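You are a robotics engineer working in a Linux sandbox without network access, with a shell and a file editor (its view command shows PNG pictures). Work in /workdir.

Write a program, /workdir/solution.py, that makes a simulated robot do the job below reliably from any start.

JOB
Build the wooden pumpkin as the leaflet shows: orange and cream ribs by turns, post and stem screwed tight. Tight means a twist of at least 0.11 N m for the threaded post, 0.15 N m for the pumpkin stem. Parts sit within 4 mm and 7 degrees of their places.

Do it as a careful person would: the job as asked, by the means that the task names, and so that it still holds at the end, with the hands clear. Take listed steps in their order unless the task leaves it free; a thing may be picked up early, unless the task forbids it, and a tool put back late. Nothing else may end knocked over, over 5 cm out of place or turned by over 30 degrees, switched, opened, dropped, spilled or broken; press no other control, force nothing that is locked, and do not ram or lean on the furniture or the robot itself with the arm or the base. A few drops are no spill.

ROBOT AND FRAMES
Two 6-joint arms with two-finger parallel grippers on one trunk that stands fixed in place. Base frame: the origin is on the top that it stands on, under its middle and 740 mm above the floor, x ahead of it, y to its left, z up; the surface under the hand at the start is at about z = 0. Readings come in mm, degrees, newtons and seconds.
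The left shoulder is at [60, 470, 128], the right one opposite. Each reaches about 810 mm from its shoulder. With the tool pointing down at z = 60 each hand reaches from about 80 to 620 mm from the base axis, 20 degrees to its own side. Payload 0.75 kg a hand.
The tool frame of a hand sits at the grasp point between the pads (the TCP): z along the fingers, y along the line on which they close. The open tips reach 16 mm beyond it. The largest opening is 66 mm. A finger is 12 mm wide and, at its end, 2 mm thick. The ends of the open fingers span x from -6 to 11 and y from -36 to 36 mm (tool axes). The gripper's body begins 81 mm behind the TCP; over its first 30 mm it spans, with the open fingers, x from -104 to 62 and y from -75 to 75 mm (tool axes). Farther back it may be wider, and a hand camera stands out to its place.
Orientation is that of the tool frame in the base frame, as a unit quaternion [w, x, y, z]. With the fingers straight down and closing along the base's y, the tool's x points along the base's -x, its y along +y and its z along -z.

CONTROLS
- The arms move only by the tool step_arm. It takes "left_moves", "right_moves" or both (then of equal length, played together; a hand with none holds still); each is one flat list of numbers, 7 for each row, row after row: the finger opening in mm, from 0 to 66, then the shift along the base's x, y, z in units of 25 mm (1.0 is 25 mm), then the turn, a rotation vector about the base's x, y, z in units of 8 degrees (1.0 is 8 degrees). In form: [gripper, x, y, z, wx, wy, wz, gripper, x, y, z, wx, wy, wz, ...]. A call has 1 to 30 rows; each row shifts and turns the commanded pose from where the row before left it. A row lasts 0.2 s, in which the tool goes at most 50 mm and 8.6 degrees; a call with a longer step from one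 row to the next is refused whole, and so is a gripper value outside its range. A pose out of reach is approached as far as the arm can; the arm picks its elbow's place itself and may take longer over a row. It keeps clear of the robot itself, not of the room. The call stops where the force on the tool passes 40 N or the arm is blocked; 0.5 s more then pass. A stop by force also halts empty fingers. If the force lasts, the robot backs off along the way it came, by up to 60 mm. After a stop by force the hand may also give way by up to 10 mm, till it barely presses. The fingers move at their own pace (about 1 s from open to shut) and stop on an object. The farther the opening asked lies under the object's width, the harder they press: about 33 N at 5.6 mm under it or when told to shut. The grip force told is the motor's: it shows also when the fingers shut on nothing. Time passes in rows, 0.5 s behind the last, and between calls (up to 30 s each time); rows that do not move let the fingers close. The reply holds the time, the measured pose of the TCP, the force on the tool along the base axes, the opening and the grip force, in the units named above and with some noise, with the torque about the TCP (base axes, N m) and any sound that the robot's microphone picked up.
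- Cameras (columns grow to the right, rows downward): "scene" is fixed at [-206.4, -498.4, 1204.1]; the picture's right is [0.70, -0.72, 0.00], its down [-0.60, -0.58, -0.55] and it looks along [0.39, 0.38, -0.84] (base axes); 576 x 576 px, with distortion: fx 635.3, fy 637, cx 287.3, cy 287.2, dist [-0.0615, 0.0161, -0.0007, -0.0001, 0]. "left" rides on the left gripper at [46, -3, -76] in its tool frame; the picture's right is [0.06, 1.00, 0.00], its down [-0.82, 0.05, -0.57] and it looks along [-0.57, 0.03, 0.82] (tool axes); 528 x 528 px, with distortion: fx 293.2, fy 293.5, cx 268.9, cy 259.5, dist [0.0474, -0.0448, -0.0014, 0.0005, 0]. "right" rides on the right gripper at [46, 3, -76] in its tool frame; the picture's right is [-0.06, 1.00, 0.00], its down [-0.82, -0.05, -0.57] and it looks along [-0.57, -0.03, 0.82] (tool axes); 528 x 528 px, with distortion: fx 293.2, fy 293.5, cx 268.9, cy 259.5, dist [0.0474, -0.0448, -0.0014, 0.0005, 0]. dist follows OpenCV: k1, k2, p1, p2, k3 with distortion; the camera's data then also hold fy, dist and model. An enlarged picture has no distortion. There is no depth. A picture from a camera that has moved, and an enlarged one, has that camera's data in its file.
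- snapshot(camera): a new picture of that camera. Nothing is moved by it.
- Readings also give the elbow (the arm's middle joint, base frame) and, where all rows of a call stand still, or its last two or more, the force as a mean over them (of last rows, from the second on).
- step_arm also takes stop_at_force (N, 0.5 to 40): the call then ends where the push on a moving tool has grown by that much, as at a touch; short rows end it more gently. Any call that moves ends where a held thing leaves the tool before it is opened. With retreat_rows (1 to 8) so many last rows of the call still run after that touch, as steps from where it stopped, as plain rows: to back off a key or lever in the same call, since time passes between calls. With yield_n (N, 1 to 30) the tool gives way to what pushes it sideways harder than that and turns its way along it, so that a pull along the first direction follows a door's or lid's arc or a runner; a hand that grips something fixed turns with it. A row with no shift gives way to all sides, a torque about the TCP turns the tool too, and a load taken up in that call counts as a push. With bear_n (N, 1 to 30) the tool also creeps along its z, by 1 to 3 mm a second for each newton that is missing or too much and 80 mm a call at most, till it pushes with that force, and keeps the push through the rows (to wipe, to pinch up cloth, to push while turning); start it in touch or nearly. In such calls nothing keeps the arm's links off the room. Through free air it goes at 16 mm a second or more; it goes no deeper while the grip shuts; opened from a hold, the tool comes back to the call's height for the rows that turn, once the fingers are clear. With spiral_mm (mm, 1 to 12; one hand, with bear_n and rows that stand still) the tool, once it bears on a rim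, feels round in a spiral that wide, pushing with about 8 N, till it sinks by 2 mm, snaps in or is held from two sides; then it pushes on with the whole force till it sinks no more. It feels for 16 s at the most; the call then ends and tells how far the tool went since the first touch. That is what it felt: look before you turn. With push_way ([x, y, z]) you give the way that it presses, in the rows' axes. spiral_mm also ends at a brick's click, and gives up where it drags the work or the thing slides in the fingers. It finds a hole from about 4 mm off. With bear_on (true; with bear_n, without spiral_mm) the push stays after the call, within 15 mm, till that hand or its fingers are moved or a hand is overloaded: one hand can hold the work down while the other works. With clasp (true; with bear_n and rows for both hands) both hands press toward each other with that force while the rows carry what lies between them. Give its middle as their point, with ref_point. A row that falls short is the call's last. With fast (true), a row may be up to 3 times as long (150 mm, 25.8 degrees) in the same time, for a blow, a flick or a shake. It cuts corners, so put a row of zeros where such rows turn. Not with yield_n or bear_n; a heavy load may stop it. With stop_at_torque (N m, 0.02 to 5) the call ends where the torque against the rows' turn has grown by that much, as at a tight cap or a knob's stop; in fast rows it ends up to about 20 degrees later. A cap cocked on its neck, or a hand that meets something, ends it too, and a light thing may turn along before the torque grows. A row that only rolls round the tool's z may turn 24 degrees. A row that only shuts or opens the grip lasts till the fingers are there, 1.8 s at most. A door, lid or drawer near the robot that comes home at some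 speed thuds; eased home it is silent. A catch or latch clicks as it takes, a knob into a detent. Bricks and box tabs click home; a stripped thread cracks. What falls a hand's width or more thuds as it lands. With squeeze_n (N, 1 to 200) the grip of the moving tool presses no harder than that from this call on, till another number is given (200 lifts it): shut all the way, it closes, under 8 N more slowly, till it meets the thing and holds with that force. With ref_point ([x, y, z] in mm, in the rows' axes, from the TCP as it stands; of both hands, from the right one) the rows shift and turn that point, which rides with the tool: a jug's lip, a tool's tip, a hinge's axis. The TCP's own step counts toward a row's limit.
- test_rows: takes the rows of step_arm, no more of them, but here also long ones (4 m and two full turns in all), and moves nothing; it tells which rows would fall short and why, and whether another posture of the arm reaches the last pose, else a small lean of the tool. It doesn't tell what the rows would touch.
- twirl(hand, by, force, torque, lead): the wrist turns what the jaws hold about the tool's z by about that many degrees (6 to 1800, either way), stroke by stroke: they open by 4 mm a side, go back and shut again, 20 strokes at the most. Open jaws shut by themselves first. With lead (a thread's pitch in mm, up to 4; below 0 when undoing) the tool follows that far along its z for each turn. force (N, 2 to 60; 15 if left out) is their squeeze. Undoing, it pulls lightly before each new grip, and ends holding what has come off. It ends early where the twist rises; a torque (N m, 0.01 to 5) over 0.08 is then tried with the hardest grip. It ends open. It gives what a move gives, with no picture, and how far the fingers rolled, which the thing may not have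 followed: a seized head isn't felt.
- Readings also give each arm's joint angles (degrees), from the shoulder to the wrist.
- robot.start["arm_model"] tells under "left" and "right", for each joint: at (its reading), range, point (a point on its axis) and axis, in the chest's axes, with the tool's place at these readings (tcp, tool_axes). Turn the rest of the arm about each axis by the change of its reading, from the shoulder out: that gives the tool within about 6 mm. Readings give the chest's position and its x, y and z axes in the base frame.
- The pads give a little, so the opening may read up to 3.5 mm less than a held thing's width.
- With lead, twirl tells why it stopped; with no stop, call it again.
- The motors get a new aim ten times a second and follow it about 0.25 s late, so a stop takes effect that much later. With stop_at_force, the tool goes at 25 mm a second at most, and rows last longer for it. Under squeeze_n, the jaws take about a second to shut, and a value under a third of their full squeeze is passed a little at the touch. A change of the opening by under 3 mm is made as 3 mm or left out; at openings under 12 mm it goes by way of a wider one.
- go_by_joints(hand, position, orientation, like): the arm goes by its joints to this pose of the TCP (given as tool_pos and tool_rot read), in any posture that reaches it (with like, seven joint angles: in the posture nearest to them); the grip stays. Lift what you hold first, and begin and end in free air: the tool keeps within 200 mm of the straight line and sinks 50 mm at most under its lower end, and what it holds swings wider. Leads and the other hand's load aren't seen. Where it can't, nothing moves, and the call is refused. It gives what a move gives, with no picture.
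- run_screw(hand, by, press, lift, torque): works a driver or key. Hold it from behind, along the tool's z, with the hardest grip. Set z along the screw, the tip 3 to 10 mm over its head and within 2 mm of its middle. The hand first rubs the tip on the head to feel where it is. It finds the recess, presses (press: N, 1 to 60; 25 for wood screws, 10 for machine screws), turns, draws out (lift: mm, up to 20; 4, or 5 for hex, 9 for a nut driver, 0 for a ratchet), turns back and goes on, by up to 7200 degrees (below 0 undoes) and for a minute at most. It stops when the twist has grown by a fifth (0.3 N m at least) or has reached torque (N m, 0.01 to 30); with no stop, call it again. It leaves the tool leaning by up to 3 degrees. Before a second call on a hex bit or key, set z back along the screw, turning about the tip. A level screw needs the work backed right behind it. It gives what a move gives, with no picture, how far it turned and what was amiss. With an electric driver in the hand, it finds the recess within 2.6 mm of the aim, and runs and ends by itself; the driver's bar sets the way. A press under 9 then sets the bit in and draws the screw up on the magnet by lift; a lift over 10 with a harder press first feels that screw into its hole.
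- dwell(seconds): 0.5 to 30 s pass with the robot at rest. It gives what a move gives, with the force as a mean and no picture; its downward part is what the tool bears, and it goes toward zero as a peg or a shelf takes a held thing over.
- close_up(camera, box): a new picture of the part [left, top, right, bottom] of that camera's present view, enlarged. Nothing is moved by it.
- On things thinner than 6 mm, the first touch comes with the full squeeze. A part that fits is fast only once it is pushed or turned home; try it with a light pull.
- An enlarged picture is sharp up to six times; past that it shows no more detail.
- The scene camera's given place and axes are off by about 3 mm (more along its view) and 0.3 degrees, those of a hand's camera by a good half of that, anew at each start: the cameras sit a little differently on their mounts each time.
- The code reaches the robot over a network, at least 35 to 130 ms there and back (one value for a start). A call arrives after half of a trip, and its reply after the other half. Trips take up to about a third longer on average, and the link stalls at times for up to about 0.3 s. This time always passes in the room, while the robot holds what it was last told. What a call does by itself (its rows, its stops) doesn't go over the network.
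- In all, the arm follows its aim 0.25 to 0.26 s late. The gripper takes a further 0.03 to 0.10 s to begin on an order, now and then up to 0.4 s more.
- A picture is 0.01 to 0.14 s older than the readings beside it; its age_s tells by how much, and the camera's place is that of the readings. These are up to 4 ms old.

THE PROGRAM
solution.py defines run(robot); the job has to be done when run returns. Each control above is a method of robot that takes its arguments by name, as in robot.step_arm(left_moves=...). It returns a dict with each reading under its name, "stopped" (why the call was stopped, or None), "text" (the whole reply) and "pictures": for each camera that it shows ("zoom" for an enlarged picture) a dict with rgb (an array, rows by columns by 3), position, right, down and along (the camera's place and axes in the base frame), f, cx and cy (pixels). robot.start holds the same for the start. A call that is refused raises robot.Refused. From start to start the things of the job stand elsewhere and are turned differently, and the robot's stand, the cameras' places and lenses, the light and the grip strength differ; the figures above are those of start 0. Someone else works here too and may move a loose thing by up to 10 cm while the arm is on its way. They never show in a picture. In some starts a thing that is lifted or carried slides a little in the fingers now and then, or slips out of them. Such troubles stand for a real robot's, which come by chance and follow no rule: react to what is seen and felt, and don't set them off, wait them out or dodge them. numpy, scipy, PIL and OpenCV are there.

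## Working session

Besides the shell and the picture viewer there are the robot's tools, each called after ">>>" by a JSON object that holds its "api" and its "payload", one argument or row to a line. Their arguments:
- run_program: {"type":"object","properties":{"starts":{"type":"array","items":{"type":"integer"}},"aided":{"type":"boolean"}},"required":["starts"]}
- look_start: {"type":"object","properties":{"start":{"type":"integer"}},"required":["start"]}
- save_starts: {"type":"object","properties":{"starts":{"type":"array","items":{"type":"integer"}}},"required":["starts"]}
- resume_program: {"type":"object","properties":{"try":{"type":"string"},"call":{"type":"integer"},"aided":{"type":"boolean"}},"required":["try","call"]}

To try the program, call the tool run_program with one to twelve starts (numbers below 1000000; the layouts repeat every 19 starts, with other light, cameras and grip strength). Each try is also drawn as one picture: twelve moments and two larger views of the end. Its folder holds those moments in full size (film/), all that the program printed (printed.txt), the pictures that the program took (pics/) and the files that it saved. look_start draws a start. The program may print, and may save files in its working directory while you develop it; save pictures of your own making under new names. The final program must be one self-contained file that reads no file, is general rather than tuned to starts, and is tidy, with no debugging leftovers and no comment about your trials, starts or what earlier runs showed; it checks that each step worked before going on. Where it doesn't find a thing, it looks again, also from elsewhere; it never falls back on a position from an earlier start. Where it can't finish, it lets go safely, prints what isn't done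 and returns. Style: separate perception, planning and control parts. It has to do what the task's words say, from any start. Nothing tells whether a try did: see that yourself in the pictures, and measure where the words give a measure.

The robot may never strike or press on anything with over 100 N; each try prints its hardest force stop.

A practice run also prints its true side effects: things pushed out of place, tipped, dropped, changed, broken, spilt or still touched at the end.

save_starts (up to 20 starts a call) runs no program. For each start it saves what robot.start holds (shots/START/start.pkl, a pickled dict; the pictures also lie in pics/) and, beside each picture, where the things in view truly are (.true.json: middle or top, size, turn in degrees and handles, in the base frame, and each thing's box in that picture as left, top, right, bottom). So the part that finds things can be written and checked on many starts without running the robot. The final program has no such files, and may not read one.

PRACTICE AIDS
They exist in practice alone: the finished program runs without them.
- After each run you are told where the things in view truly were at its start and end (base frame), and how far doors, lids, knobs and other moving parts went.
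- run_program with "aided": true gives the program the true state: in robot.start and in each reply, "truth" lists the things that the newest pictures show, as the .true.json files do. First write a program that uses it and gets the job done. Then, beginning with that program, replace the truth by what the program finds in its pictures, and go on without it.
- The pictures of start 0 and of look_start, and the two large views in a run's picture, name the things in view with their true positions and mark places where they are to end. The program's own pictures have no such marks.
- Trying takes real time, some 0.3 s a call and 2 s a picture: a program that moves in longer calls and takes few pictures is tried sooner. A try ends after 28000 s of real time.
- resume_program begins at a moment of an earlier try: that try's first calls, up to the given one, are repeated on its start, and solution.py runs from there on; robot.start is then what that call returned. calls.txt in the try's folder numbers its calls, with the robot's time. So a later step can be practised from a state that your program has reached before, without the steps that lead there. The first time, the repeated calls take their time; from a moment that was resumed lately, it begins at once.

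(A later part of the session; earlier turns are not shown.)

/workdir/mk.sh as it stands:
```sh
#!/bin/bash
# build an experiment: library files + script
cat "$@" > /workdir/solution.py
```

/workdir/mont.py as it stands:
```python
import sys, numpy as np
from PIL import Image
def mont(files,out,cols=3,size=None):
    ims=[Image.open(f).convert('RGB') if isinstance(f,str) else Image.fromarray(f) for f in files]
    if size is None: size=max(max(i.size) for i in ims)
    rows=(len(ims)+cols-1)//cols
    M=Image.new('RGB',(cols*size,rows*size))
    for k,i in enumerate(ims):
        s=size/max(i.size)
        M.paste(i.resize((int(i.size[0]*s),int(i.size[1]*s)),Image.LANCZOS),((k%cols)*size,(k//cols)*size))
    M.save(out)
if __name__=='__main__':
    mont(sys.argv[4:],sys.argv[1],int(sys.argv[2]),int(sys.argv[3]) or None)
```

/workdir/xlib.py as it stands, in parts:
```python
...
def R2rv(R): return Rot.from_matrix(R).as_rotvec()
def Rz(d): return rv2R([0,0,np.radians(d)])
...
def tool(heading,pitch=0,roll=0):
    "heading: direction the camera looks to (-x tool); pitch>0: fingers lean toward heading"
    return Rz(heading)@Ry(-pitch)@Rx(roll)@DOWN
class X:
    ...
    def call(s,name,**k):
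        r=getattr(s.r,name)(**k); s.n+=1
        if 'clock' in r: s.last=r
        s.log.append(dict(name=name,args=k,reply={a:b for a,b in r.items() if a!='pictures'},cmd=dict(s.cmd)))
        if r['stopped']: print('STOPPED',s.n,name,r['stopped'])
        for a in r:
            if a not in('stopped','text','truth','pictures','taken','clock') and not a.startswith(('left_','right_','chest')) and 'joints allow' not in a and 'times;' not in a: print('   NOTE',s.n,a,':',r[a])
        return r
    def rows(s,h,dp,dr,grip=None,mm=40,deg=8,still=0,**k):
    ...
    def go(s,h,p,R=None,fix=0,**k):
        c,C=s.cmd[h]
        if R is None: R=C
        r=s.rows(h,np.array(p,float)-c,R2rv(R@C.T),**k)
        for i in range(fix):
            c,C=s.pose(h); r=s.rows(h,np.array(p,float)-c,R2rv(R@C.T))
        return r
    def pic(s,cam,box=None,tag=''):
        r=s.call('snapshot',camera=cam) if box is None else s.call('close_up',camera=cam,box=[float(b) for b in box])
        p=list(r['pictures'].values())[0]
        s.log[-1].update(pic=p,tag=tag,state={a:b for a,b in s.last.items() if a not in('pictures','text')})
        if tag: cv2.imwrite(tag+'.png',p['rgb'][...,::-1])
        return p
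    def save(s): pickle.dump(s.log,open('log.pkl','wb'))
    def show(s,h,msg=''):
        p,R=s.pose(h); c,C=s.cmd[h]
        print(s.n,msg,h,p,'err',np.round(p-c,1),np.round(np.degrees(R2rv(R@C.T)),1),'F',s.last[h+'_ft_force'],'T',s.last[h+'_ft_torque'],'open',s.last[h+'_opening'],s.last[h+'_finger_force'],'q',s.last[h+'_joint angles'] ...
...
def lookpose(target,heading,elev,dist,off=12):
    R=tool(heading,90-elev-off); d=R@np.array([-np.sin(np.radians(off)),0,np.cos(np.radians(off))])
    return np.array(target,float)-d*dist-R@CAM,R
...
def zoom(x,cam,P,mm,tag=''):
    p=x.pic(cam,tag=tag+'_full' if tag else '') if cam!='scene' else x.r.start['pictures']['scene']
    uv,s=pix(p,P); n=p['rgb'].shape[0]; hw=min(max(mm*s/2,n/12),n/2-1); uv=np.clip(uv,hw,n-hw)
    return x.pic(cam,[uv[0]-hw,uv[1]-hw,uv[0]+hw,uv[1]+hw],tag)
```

View /workdir/v/a.png

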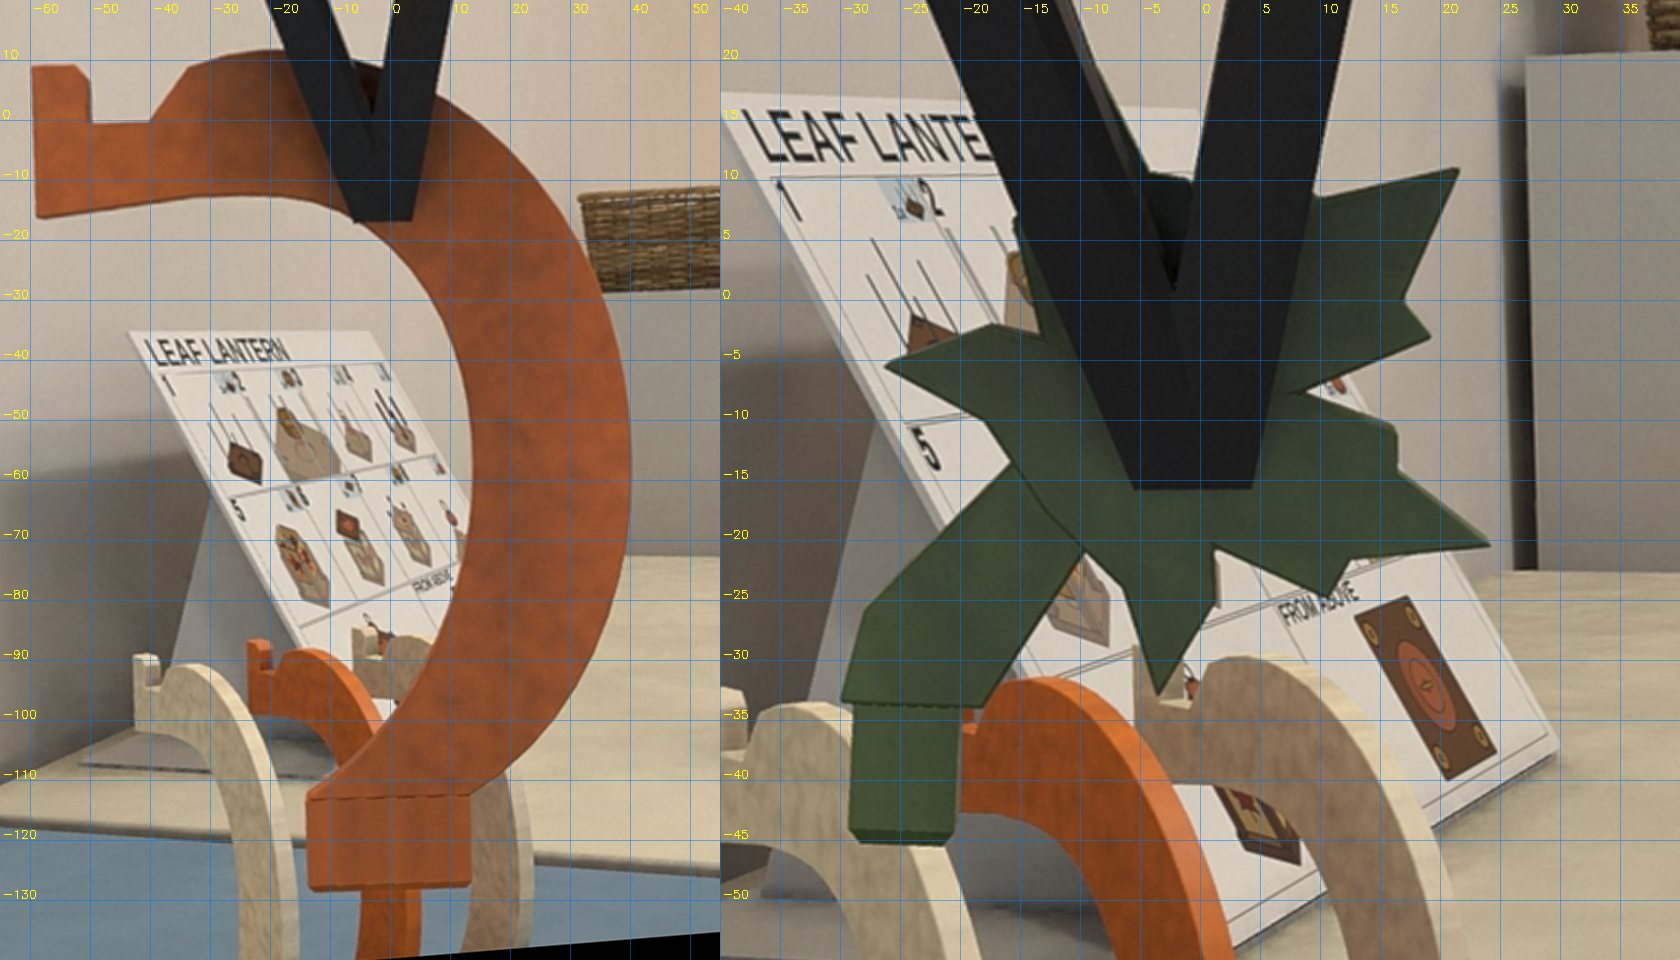

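```bash
cd /workdir; cat > e3.py <<'EOF'
def run(robot):
    x=X(robot); h='right'; o='left'
    T={}
    for t in robot.start['truth']: T.setdefault(t['name'],[]).append(t)
    x.go(h,x.cmd[h][0]+[0,0,60]); x.go(h,[300,-150,240],tool(50))
    def probe(h,p,R,d):
        c,C=x.cmd[h]; rows=[66,*((np.array(p)-c)/25),*(np.degrees(R2rv(R@C.T))/8)]+[66,*(np.array(d)/25),0,0,0]*29
        r=x.call('test_rows',**{h+'_moves':[float(v) for v in rows]})
        x.log[-1]['probe']=(p,R,d); print('PROBE',p,d,r['text'][:230])
    import io,contextlib
    for y in (-20,-90,-160):
        for hd,pt in ((0,0),(45,0),(90,0),(135,0),(180,0),(0,-20),(0,25),(90,40)):
            for z in (150,):
                print('hd',hd,'pt',pt,end=' '); probe(h,[250,y,z],tool(hd,pt),[-8,0,0])
    for z in (30,80,220): print('hd 0 z',z,end=' '); probe(h,[250,-60,z],tool(0),[-8,0,0])
    def take(h,p,hd,op,up):
        x.go(h,p+[0,0,up],tool(hd),grip=op); x.go(h,p+[0,0,30],fix=1); x.go(h,p,fix=2); x.show(h,'at'); x.pic(h,tag=f'pre{x.n}')
        x.rows(h,np.zeros(3),np.zeros(3),grip=0); x.show(h,'shut'); c=x.cmd[h]
        x.go(h,x.cmd[h][0]+[0,0,up],mm=15); x.show(h,'up'); return c
    B=np.array([252,-18,24.])
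    t=T['wooden leaf'][0]; c=np.array(t['centre'])
    x.go(h,[330,-300,260],tool(50))
    for k,(hd,el) in enumerate(((-92,25),(-80,15),(-100,40))):
        x.go(o,*lookpose(c,hd,el,400),still=3); zoom(x,o,c,110,f'leaf{k}')
    x.go(o,[280,200,260],tool(-60))
    t=[t for t in T['orange rib'] if t['centre'][1]<0][0]
    p=np.array(t['centre'])+Rz(t['yaw'])@[-12,0,66]
    x.go(h,p+[0,0,100],tool(0)); take(h,p,t['yaw']-180,30,100)
    x.go(h,[330,-130,240],tool(60)); x.go(h,[250,-20,175],tool(30),still=4)
    x.pic(h,tag='own')
    for k,(hd,el,d) in enumerate(((-60,20,300),(-90,25,300),(-40,35,300),(-65,45,320),(-100,40,300),(-60,12,330))):
        c=B+[0,0,60]
        x.go(o,*lookpose(c,hd,el,d),still=4); zoom(x,o,c,240,f'rib{k}'); zoom(x,o,B+[0,0,85],160,f'ribz{k}')
    x.go(o,[280,200,260],tool(-60))
    x.save()
EOF
./mk.sh xlib.py e3.py
```

```text
(no output)
```

>>> {"api": "run_program", "payload": {
  "starts": [1],
  "aided": true
}}

```text
start 1: the program ran to its end; ended at 50 s after 84 calls; force stops 0; side effects: rp rib4 is still touched; picture: runs/006_start1/film.png
truly, at the start (base frame, mm): round pumpkin base middle [252.0, -18.0, 19.0], turned -87.0 degrees; orange rib middle [427.0, 394.0, 78.0], turned 163.0 degrees; cream rib middle [402.0, 310.0, 78.0], turned 163.0 degrees; orange rib middle [415.0, 352.0, 78.0], turned 163.0 degrees; cream rib middle [450.0, -313.0, 78.0], turned 143.0 degrees; orange rib middle [477.0, -278.0, 78.0], turned 143.0 degrees; cream rib middle [389.0, 268.0, 78.0], turned 163.0 degrees; orange rib middle [423.0, -348.0, 78.0], turned 143.0 degrees; cream rib middle [397.0, -383.0, 78.0], turned 143.0 degrees; green crown middle [158.0, 149.0, 11.0], turned -96.0 degrees; wooden leaf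 middle [149.0, -188.0, 43.0], turned -178.0 degrees; wooden leaf middle [151.0, -232.0, 43.0], turned -178.0 degrees; threaded post middle [370.0, 228.0, 81.0], turned 73.0 degrees; pumpkin stem middle [327.0, -186.0, 22.0], turned 73.0 degrees; short rib rack middle [432.0, -327.0, 11.0], turned -127.0 degrees; long rib rack middle [396.0, 312.0, 11.0], turned -107.0 degrees
truly, at the end (base frame, mm): round pumpkin base middle [252.0, -18.0, 19.0], turned -87.0 degrees; orange rib middle [427.0, 394.0, 78.0], turned 163.0 degrees; cream rib middle [402.0, 310.0, 78.0], turned 163.0 degrees; orange rib middle [415.0, 352.0, 78.0], turned 163.0 degrees; cream rib middle [450.0, -313.0, 78.0], turned 143.0 degrees; orange rib middle [246.0, -27.0, 109.0], turned -149.0 degrees; cream rib middle [389.0, 268.0, 78.0], turned 163.0 degrees; orange rib middle [423.0, -348.0, 78.0], turned 143.0 degrees; cream rib middle [397.0, -383.0, 78.0], turned 143.0 degrees; green crown middle [158.0, 149.0, 11.0], turned -96.0 degrees; wooden leaf middle [149.0, -188.0, 43.0], turned -178.0 degrees; wooden leaf middle [151.0, -232.0, 43.0], turned -178.0 degrees; pumpkin stem middle [327.0, -186.0, 22.0], turned 73.0 degrees; leaf block middle [173.0, -210.0, 11.0], turned -88.0 degrees; long rib rack middle [396.0, 312.0, 11.0], turned -107.0 degrees; short rib rack middle [432.0, -327.0, 11.0], turned -127.0 degrees
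 no clear posture reaches the last pose from here)
PROBE [250, -60, 30] [-8, 0, 0] right hand would fall short: row 13, 14, 15, 16, 17, 18, 19, 20, 21, 22, 23, 24, 25, 26, 27, 28, 29, 30 (row 13: the arm would meet the robot's body; short by 6.0 mm and 0.0 degrees; no clear posture reaches the last pose from her
hd 0 z 80    NOTE 28 right hand would fall short : row 13, 14, 15, 16, 17, 18, 19, 20, 21, 22, 23, 24, 25, 26, 27, 28, 29, 30 (row 13: the arm would meet the robot's body; short by 6.0 mm and 0.0 degrees; no clear posture reaches the last pose from here)
PROBE [250, -60, 80] [-8, 0, 0] right hand would fall short: row 13, 14, 15, 16, 17, 18, 19, 20, 21, 22, 23, 24, 25, 26, 27, 28, 29, 30 (row 13: the arm would meet the robot's body; short by 6.0 mm and 0.0 degrees; no clear posture reaches the last pose from her
hd 0 z 220    NOTE 29 right hand would fall short : row 13, 14, 15, 16, 17, 18, 19, 20, 21, 22, 23, 24, 25, 26, 27, 28, 29, 30 (row 13: the arm would meet the robot's body; short by 6.0 mm and 0.0 degrees; no clear posture reaches the last pose from here)
PROBE [250, -60, 220] [-8, 0, 0] right hand would fall short: row 13, 14, 15, 16, 17, 18, 19, 20, 21, 22, 23, 24, 25, 26, 27, 28, 29, 30 (row 13: the arm would meet the robot's body; short by 6.0 mm and 0.0 degrees; no clear posture reaches the last pose from her
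   NOTE 34 left hand out of reach, approached as far as the arm can : row 2 (row 2: the arm would meet the robot's body; short by 7.0 mm and 1.0 degrees)
47 at right [ 485.9 -285.   140.5] err [-1.2  2.  -4.9] [-1.3  0.7  0.3] F [0.7, 1.6, -0.5] T [-0.09, 0.02, -0.09] open 30.0 0.1 q [23.0, 21.2, 0.0, 77.6, 1.3, 80.1, 60.3]
49 shut right [ 486.6 -285.1  140.4] err [-0.5  1.9 -5. ] [-1.3  0.4  0.3] F [4.3, 4.3, 1.3] T [0.06, 0.06, -0.09] open 5.0 26.2 q [23.0, 21.2, 0.0, 77.6, 1.2, 79.8, 60.3]
50 up right [ 488.  -284.5  242.4] err [ 0.9  2.5 -3. ] [-1.2  0.3  0.6] F [-11.7, -5.2, -5.9] T [-0.04, -0.05, 0.05] open 4.8 25.6 q [22.9, 21.8, 0.0, 57.1, 1.2, 99.6, 60.2]
   NOTE 54 left hand out of reach, approached as far as the arm can : row 7 (row 7: the arm would meet the robot's body; short by 9.0 mm and 4.0 degrees)
   NOTE 64 left hand out of reach, approached as far as the arm can : row 5 (row 5: the arm would meet the robot's body; short by 23.0 mm and 7.0 degrees)
   NOTE 79 left hand out of reach, approached as far as the arm can : row 6 (row 6: the arm can't take that pose from this posture; short by 21.0 mm and 6.0 degrees)
```

```bash
cd /workdir/runs/006_start1; grep -v "NOTE.*would fall" printed.txt | tr '\n' '~' | sed 's/NOTE[^~]*~//g' | tr '~' '\n' | sed 's/right hand would fall short://; s/PROBE//' | cut -c1-170 | head -70;  python3 ../../mont.py ../../v/a.png 4 460 leaf0.png leaf1.png leaf2.png own.png rib0.png rib1.png rib2.png rib3.png rib4.png rib5.png ribz0.png rib0_full.png
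```

```text
 [250, -20, 150] [-8, 0, 0]  row 12, 13, 14, 15, 16, 17, 18, 19, 20, 21, 22, 23, 24, 25, 26, 27, 28, 29, 30 (row 12: the arm would meet the robot's body; short by 7.0 mm 
 [250, -20, 150] [-8, 0, 0]  row 12, 13, 14, 15, 16, 17, 18, 19, 20, 21, 22, 23, 24, 25, 26, 27, 28, 29, 30 (row 12: the arm would meet the robot's body; short by 4.0 mm 
 [250, -20, 150] [-8, 0, 0]  row 13, 14, 15, 16, 17, 18, 19, 20, 21, 22, 23, 24, 25, 26, 27, 28, 29, 30 (row 13: the arm would meet the robot's body; short by 11.0 mm and
 [250, -20, 150] [-8, 0, 0]  row 13, 14, 15, 16, 17, 18, 19, 20, 21, 22, 23, 24, 25, 26, 27, 28, 29, 30 (row 13: the arm would meet the robot's body; short by 6.0 mm and 
 [250, -20, 150] [-8, 0, 0]  row 13, 14, 15, 16, 17, 18, 19, 20, 21, 22, 23, 24, 25, 26, 27, 28, 29, 30 (row 13: the arm would meet the robot's body; short by 7.0 mm and 
 [250, -20, 150] [-8, 0, 0]  row 21, 22, 23, 24, 25, 26, 27, 28, 29, 30 (row 21: the arm would meet the robot's body; short by 10.0 mm and 0.0 degrees; no clear posture r
 [250, -20, 150] [-8, 0, 0]  row 1, 2, 3, 4, 5, 6, 7, 8, 9, 10, 11, 12, 13, 14, 15, 16, 17, 18, 19, 20, 21, 22, 23, 24, 25, 26, 27, 28, 29, 30 (row 1: the arm would meet 
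 [250, -20, 150] [-8, 0, 0]  row 16, 17, 18, 19, 20, 21, 22, 23, 24, 25, 26, 27, 28, 29, 30 (row 16: the arm would meet the robot's body; short by 3.0 mm and 0.0 degrees;
 [250, -90, 150] [-8, 0, 0]  row 14, 15, 16, 17, 18, 19, 20, 21, 22, 23, 24, 25, 26, 27, 28, 29, 30 (row 14: the arm would meet the robot's body; short by 6.0 mm and 0.0 
 [250, -90, 150] [-8, 0, 0]  row 14, 15, 16, 17, 18, 19, 20, 21, 22, 23, 24, 25, 26, 27, 28, 29, 30 (row 14: the arm would meet the robot's body; short by 4.0 mm and 0.0 
 [250, -90, 150] [-8, 0, 0]  row 15, 16, 17, 18, 19, 20, 21, 22, 23, 24, 25, 26, 27, 28, 29, 30 (row 15: the arm would meet the robot's body; short by 9.0 mm and 0.0 degr
 [250, -90, 150] [-8, 0, 0]  row 15, 16, 17, 18, 19, 20, 21, 22, 23, 24, 25, 26, 27, 28, 29, 30 (row 15: the arm would meet the robot's body; short by 7.0 mm and 0.0 degr
 [250, -90, 150] [-8, 0, 0]  row 15, 16, 17, 18, 19, 20, 21, 22, 23, 24, 25, 26, 27, 28, 29, 30 (row 15: the arm would meet the robot's body; short by 6.0 mm and 0.0 degr
 [250, -90, 150] [-8, 0, 0]  row 23, 24, 25, 26, 27, 28, 29, 30 (row 23: the arm would meet the robot's body; short by 9.0 mm and 0.0 degrees; no clear posture reaches th
 [250, -90, 150] [-8, 0, 0]  row 4, 5, 6, 7, 8, 9, 10, 11, 12, 13, 14, 15, 16, 17, 18, 19, 20, 21, 22, 23, 24, 25, 26, 27, 28, 29, 30 (row 4: the arm would meet the robot
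 [250, -90, 150] [-8, 0, 0]  row 18, 19, 20, 21, 22, 23, 24, 25, 26, 27, 28, 29, 30 (row 18: the arm would meet the robot's body; short by 3.0 mm and 0.0 degrees; no clea
 [250, -160, 150] [-8, 0, 0]  row 16, 17, 18, 19, 20, 21, 22, 23, 24, 25, 26, 27, 28, 29, 30 (row 16: the arm would meet the robot's body; short by 5.0 mm and 0.0 degrees
 [250, -160, 150] [-8, 0, 0]  row 16, 17, 18, 19, 20, 21, 22, 23, 24, 25, 26, 27, 28, 29, 30 (row 16: the arm would meet the robot's body; short by 4.0 mm and 0.0 degrees
 [250, -160, 150] [-8, 0, 0]  row 17, 18, 19, 20, 21, 22, 23, 24, 25, 26, 27, 28, 29, 30 (row 17: the arm would meet the robot's body; short by 8.0 mm and 0.0 degrees; no
 [250, -160, 150] [-8, 0, 0]  row 17, 18, 19, 20, 21, 22, 23, 24, 25, 26, 27, 28, 29, 30 (row 17: the arm would meet the robot's body; short by 5.0 mm and 0.0 degrees; no
 [250, -160, 150] [-8, 0, 0]  row 17, 18, 19, 20, 21, 22, 23, 24, 25, 26, 27, 28, 29, 30 (row 17: the arm would meet the robot's body; short by 6.0 mm and 0.0 degrees; no
 [250, -160, 150] [-8, 0, 0]  row 25, 26, 27, 28, 29, 30 (row 25: the arm would meet the robot's body; short by 10.0 mm and 0.0 degrees; no clear posture reaches the last
 [250, -160, 150] [-8, 0, 0]  row 6, 7, 8, 9, 10, 11, 12, 13, 14, 15, 16, 17, 18, 19, 20, 21, 22, 23, 24, 25, 26, 27, 28, 29, 30 (row 6: the arm would meet the robot's bo
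 [250, -160, 150] [-8, 0, 0]  row 21, 22, 23, 24, 25, 26, 27, 28, 29, 30 (row 21: the arm would meet the robot's body; short by 11.0 mm and 0.0 degrees; no clear posture 
 [250, -60, 30] [-8, 0, 0]  row 13, 14, 15, 16, 17, 18, 19, 20, 21, 22, 23, 24, 25, 26, 27, 28, 29, 30 (row 13: the arm would meet the robot's body; short by 6.0 mm and 0
 [250, -60, 80] [-8, 0, 0]  row 13, 14, 15, 16, 17, 18, 19, 20, 21, 22, 23, 24, 25, 26, 27, 28, 29, 30 (row 13: the arm would meet the robot's body; short by 6.0 mm and 0
 [250, -60, 220] [-8, 0, 0]  row 13, 14, 15, 16, 17, 18, 19, 20, 21, 22, 23, 24, 25, 26, 27, 28, 29, 30 (row 13: the arm would meet the robot's body; short by 6.0 mm and 
   47 at right [ 485.9 -285.   140.5] err [-1.2  2.  -4.9] [-1.3  0.7  0.3] F [0.7, 1.6, -0.5] T [-0.09, 0.02, -0.09] open 30.0 0.1 q [23.0, 21.2, 0.0, 77.6, 1.3, 80.1, 6
49 shut right [ 486.6 -285.1  140.4] err [-0.5  1.9 -5. ] [-1.3  0.4  0.3] F [4.3, 4.3, 1.3] T [0.06, 0.06, -0.09] open 5.0 26.2 q [23.0, 21.2, 0.0, 77.6, 1.2, 79.8, 60.3
50 up right [ 488.  -284.5  242.4] err [ 0.9  2.5 -3. ] [-1.2  0.3  0.6] F [-11.7, -5.2, -5.9] T [-0.04, -0.05, 0.05] open 4.8 25.6 q [22.9, 21.8, 0.0, 57.1, 1.2, 99.6, 6
         
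```

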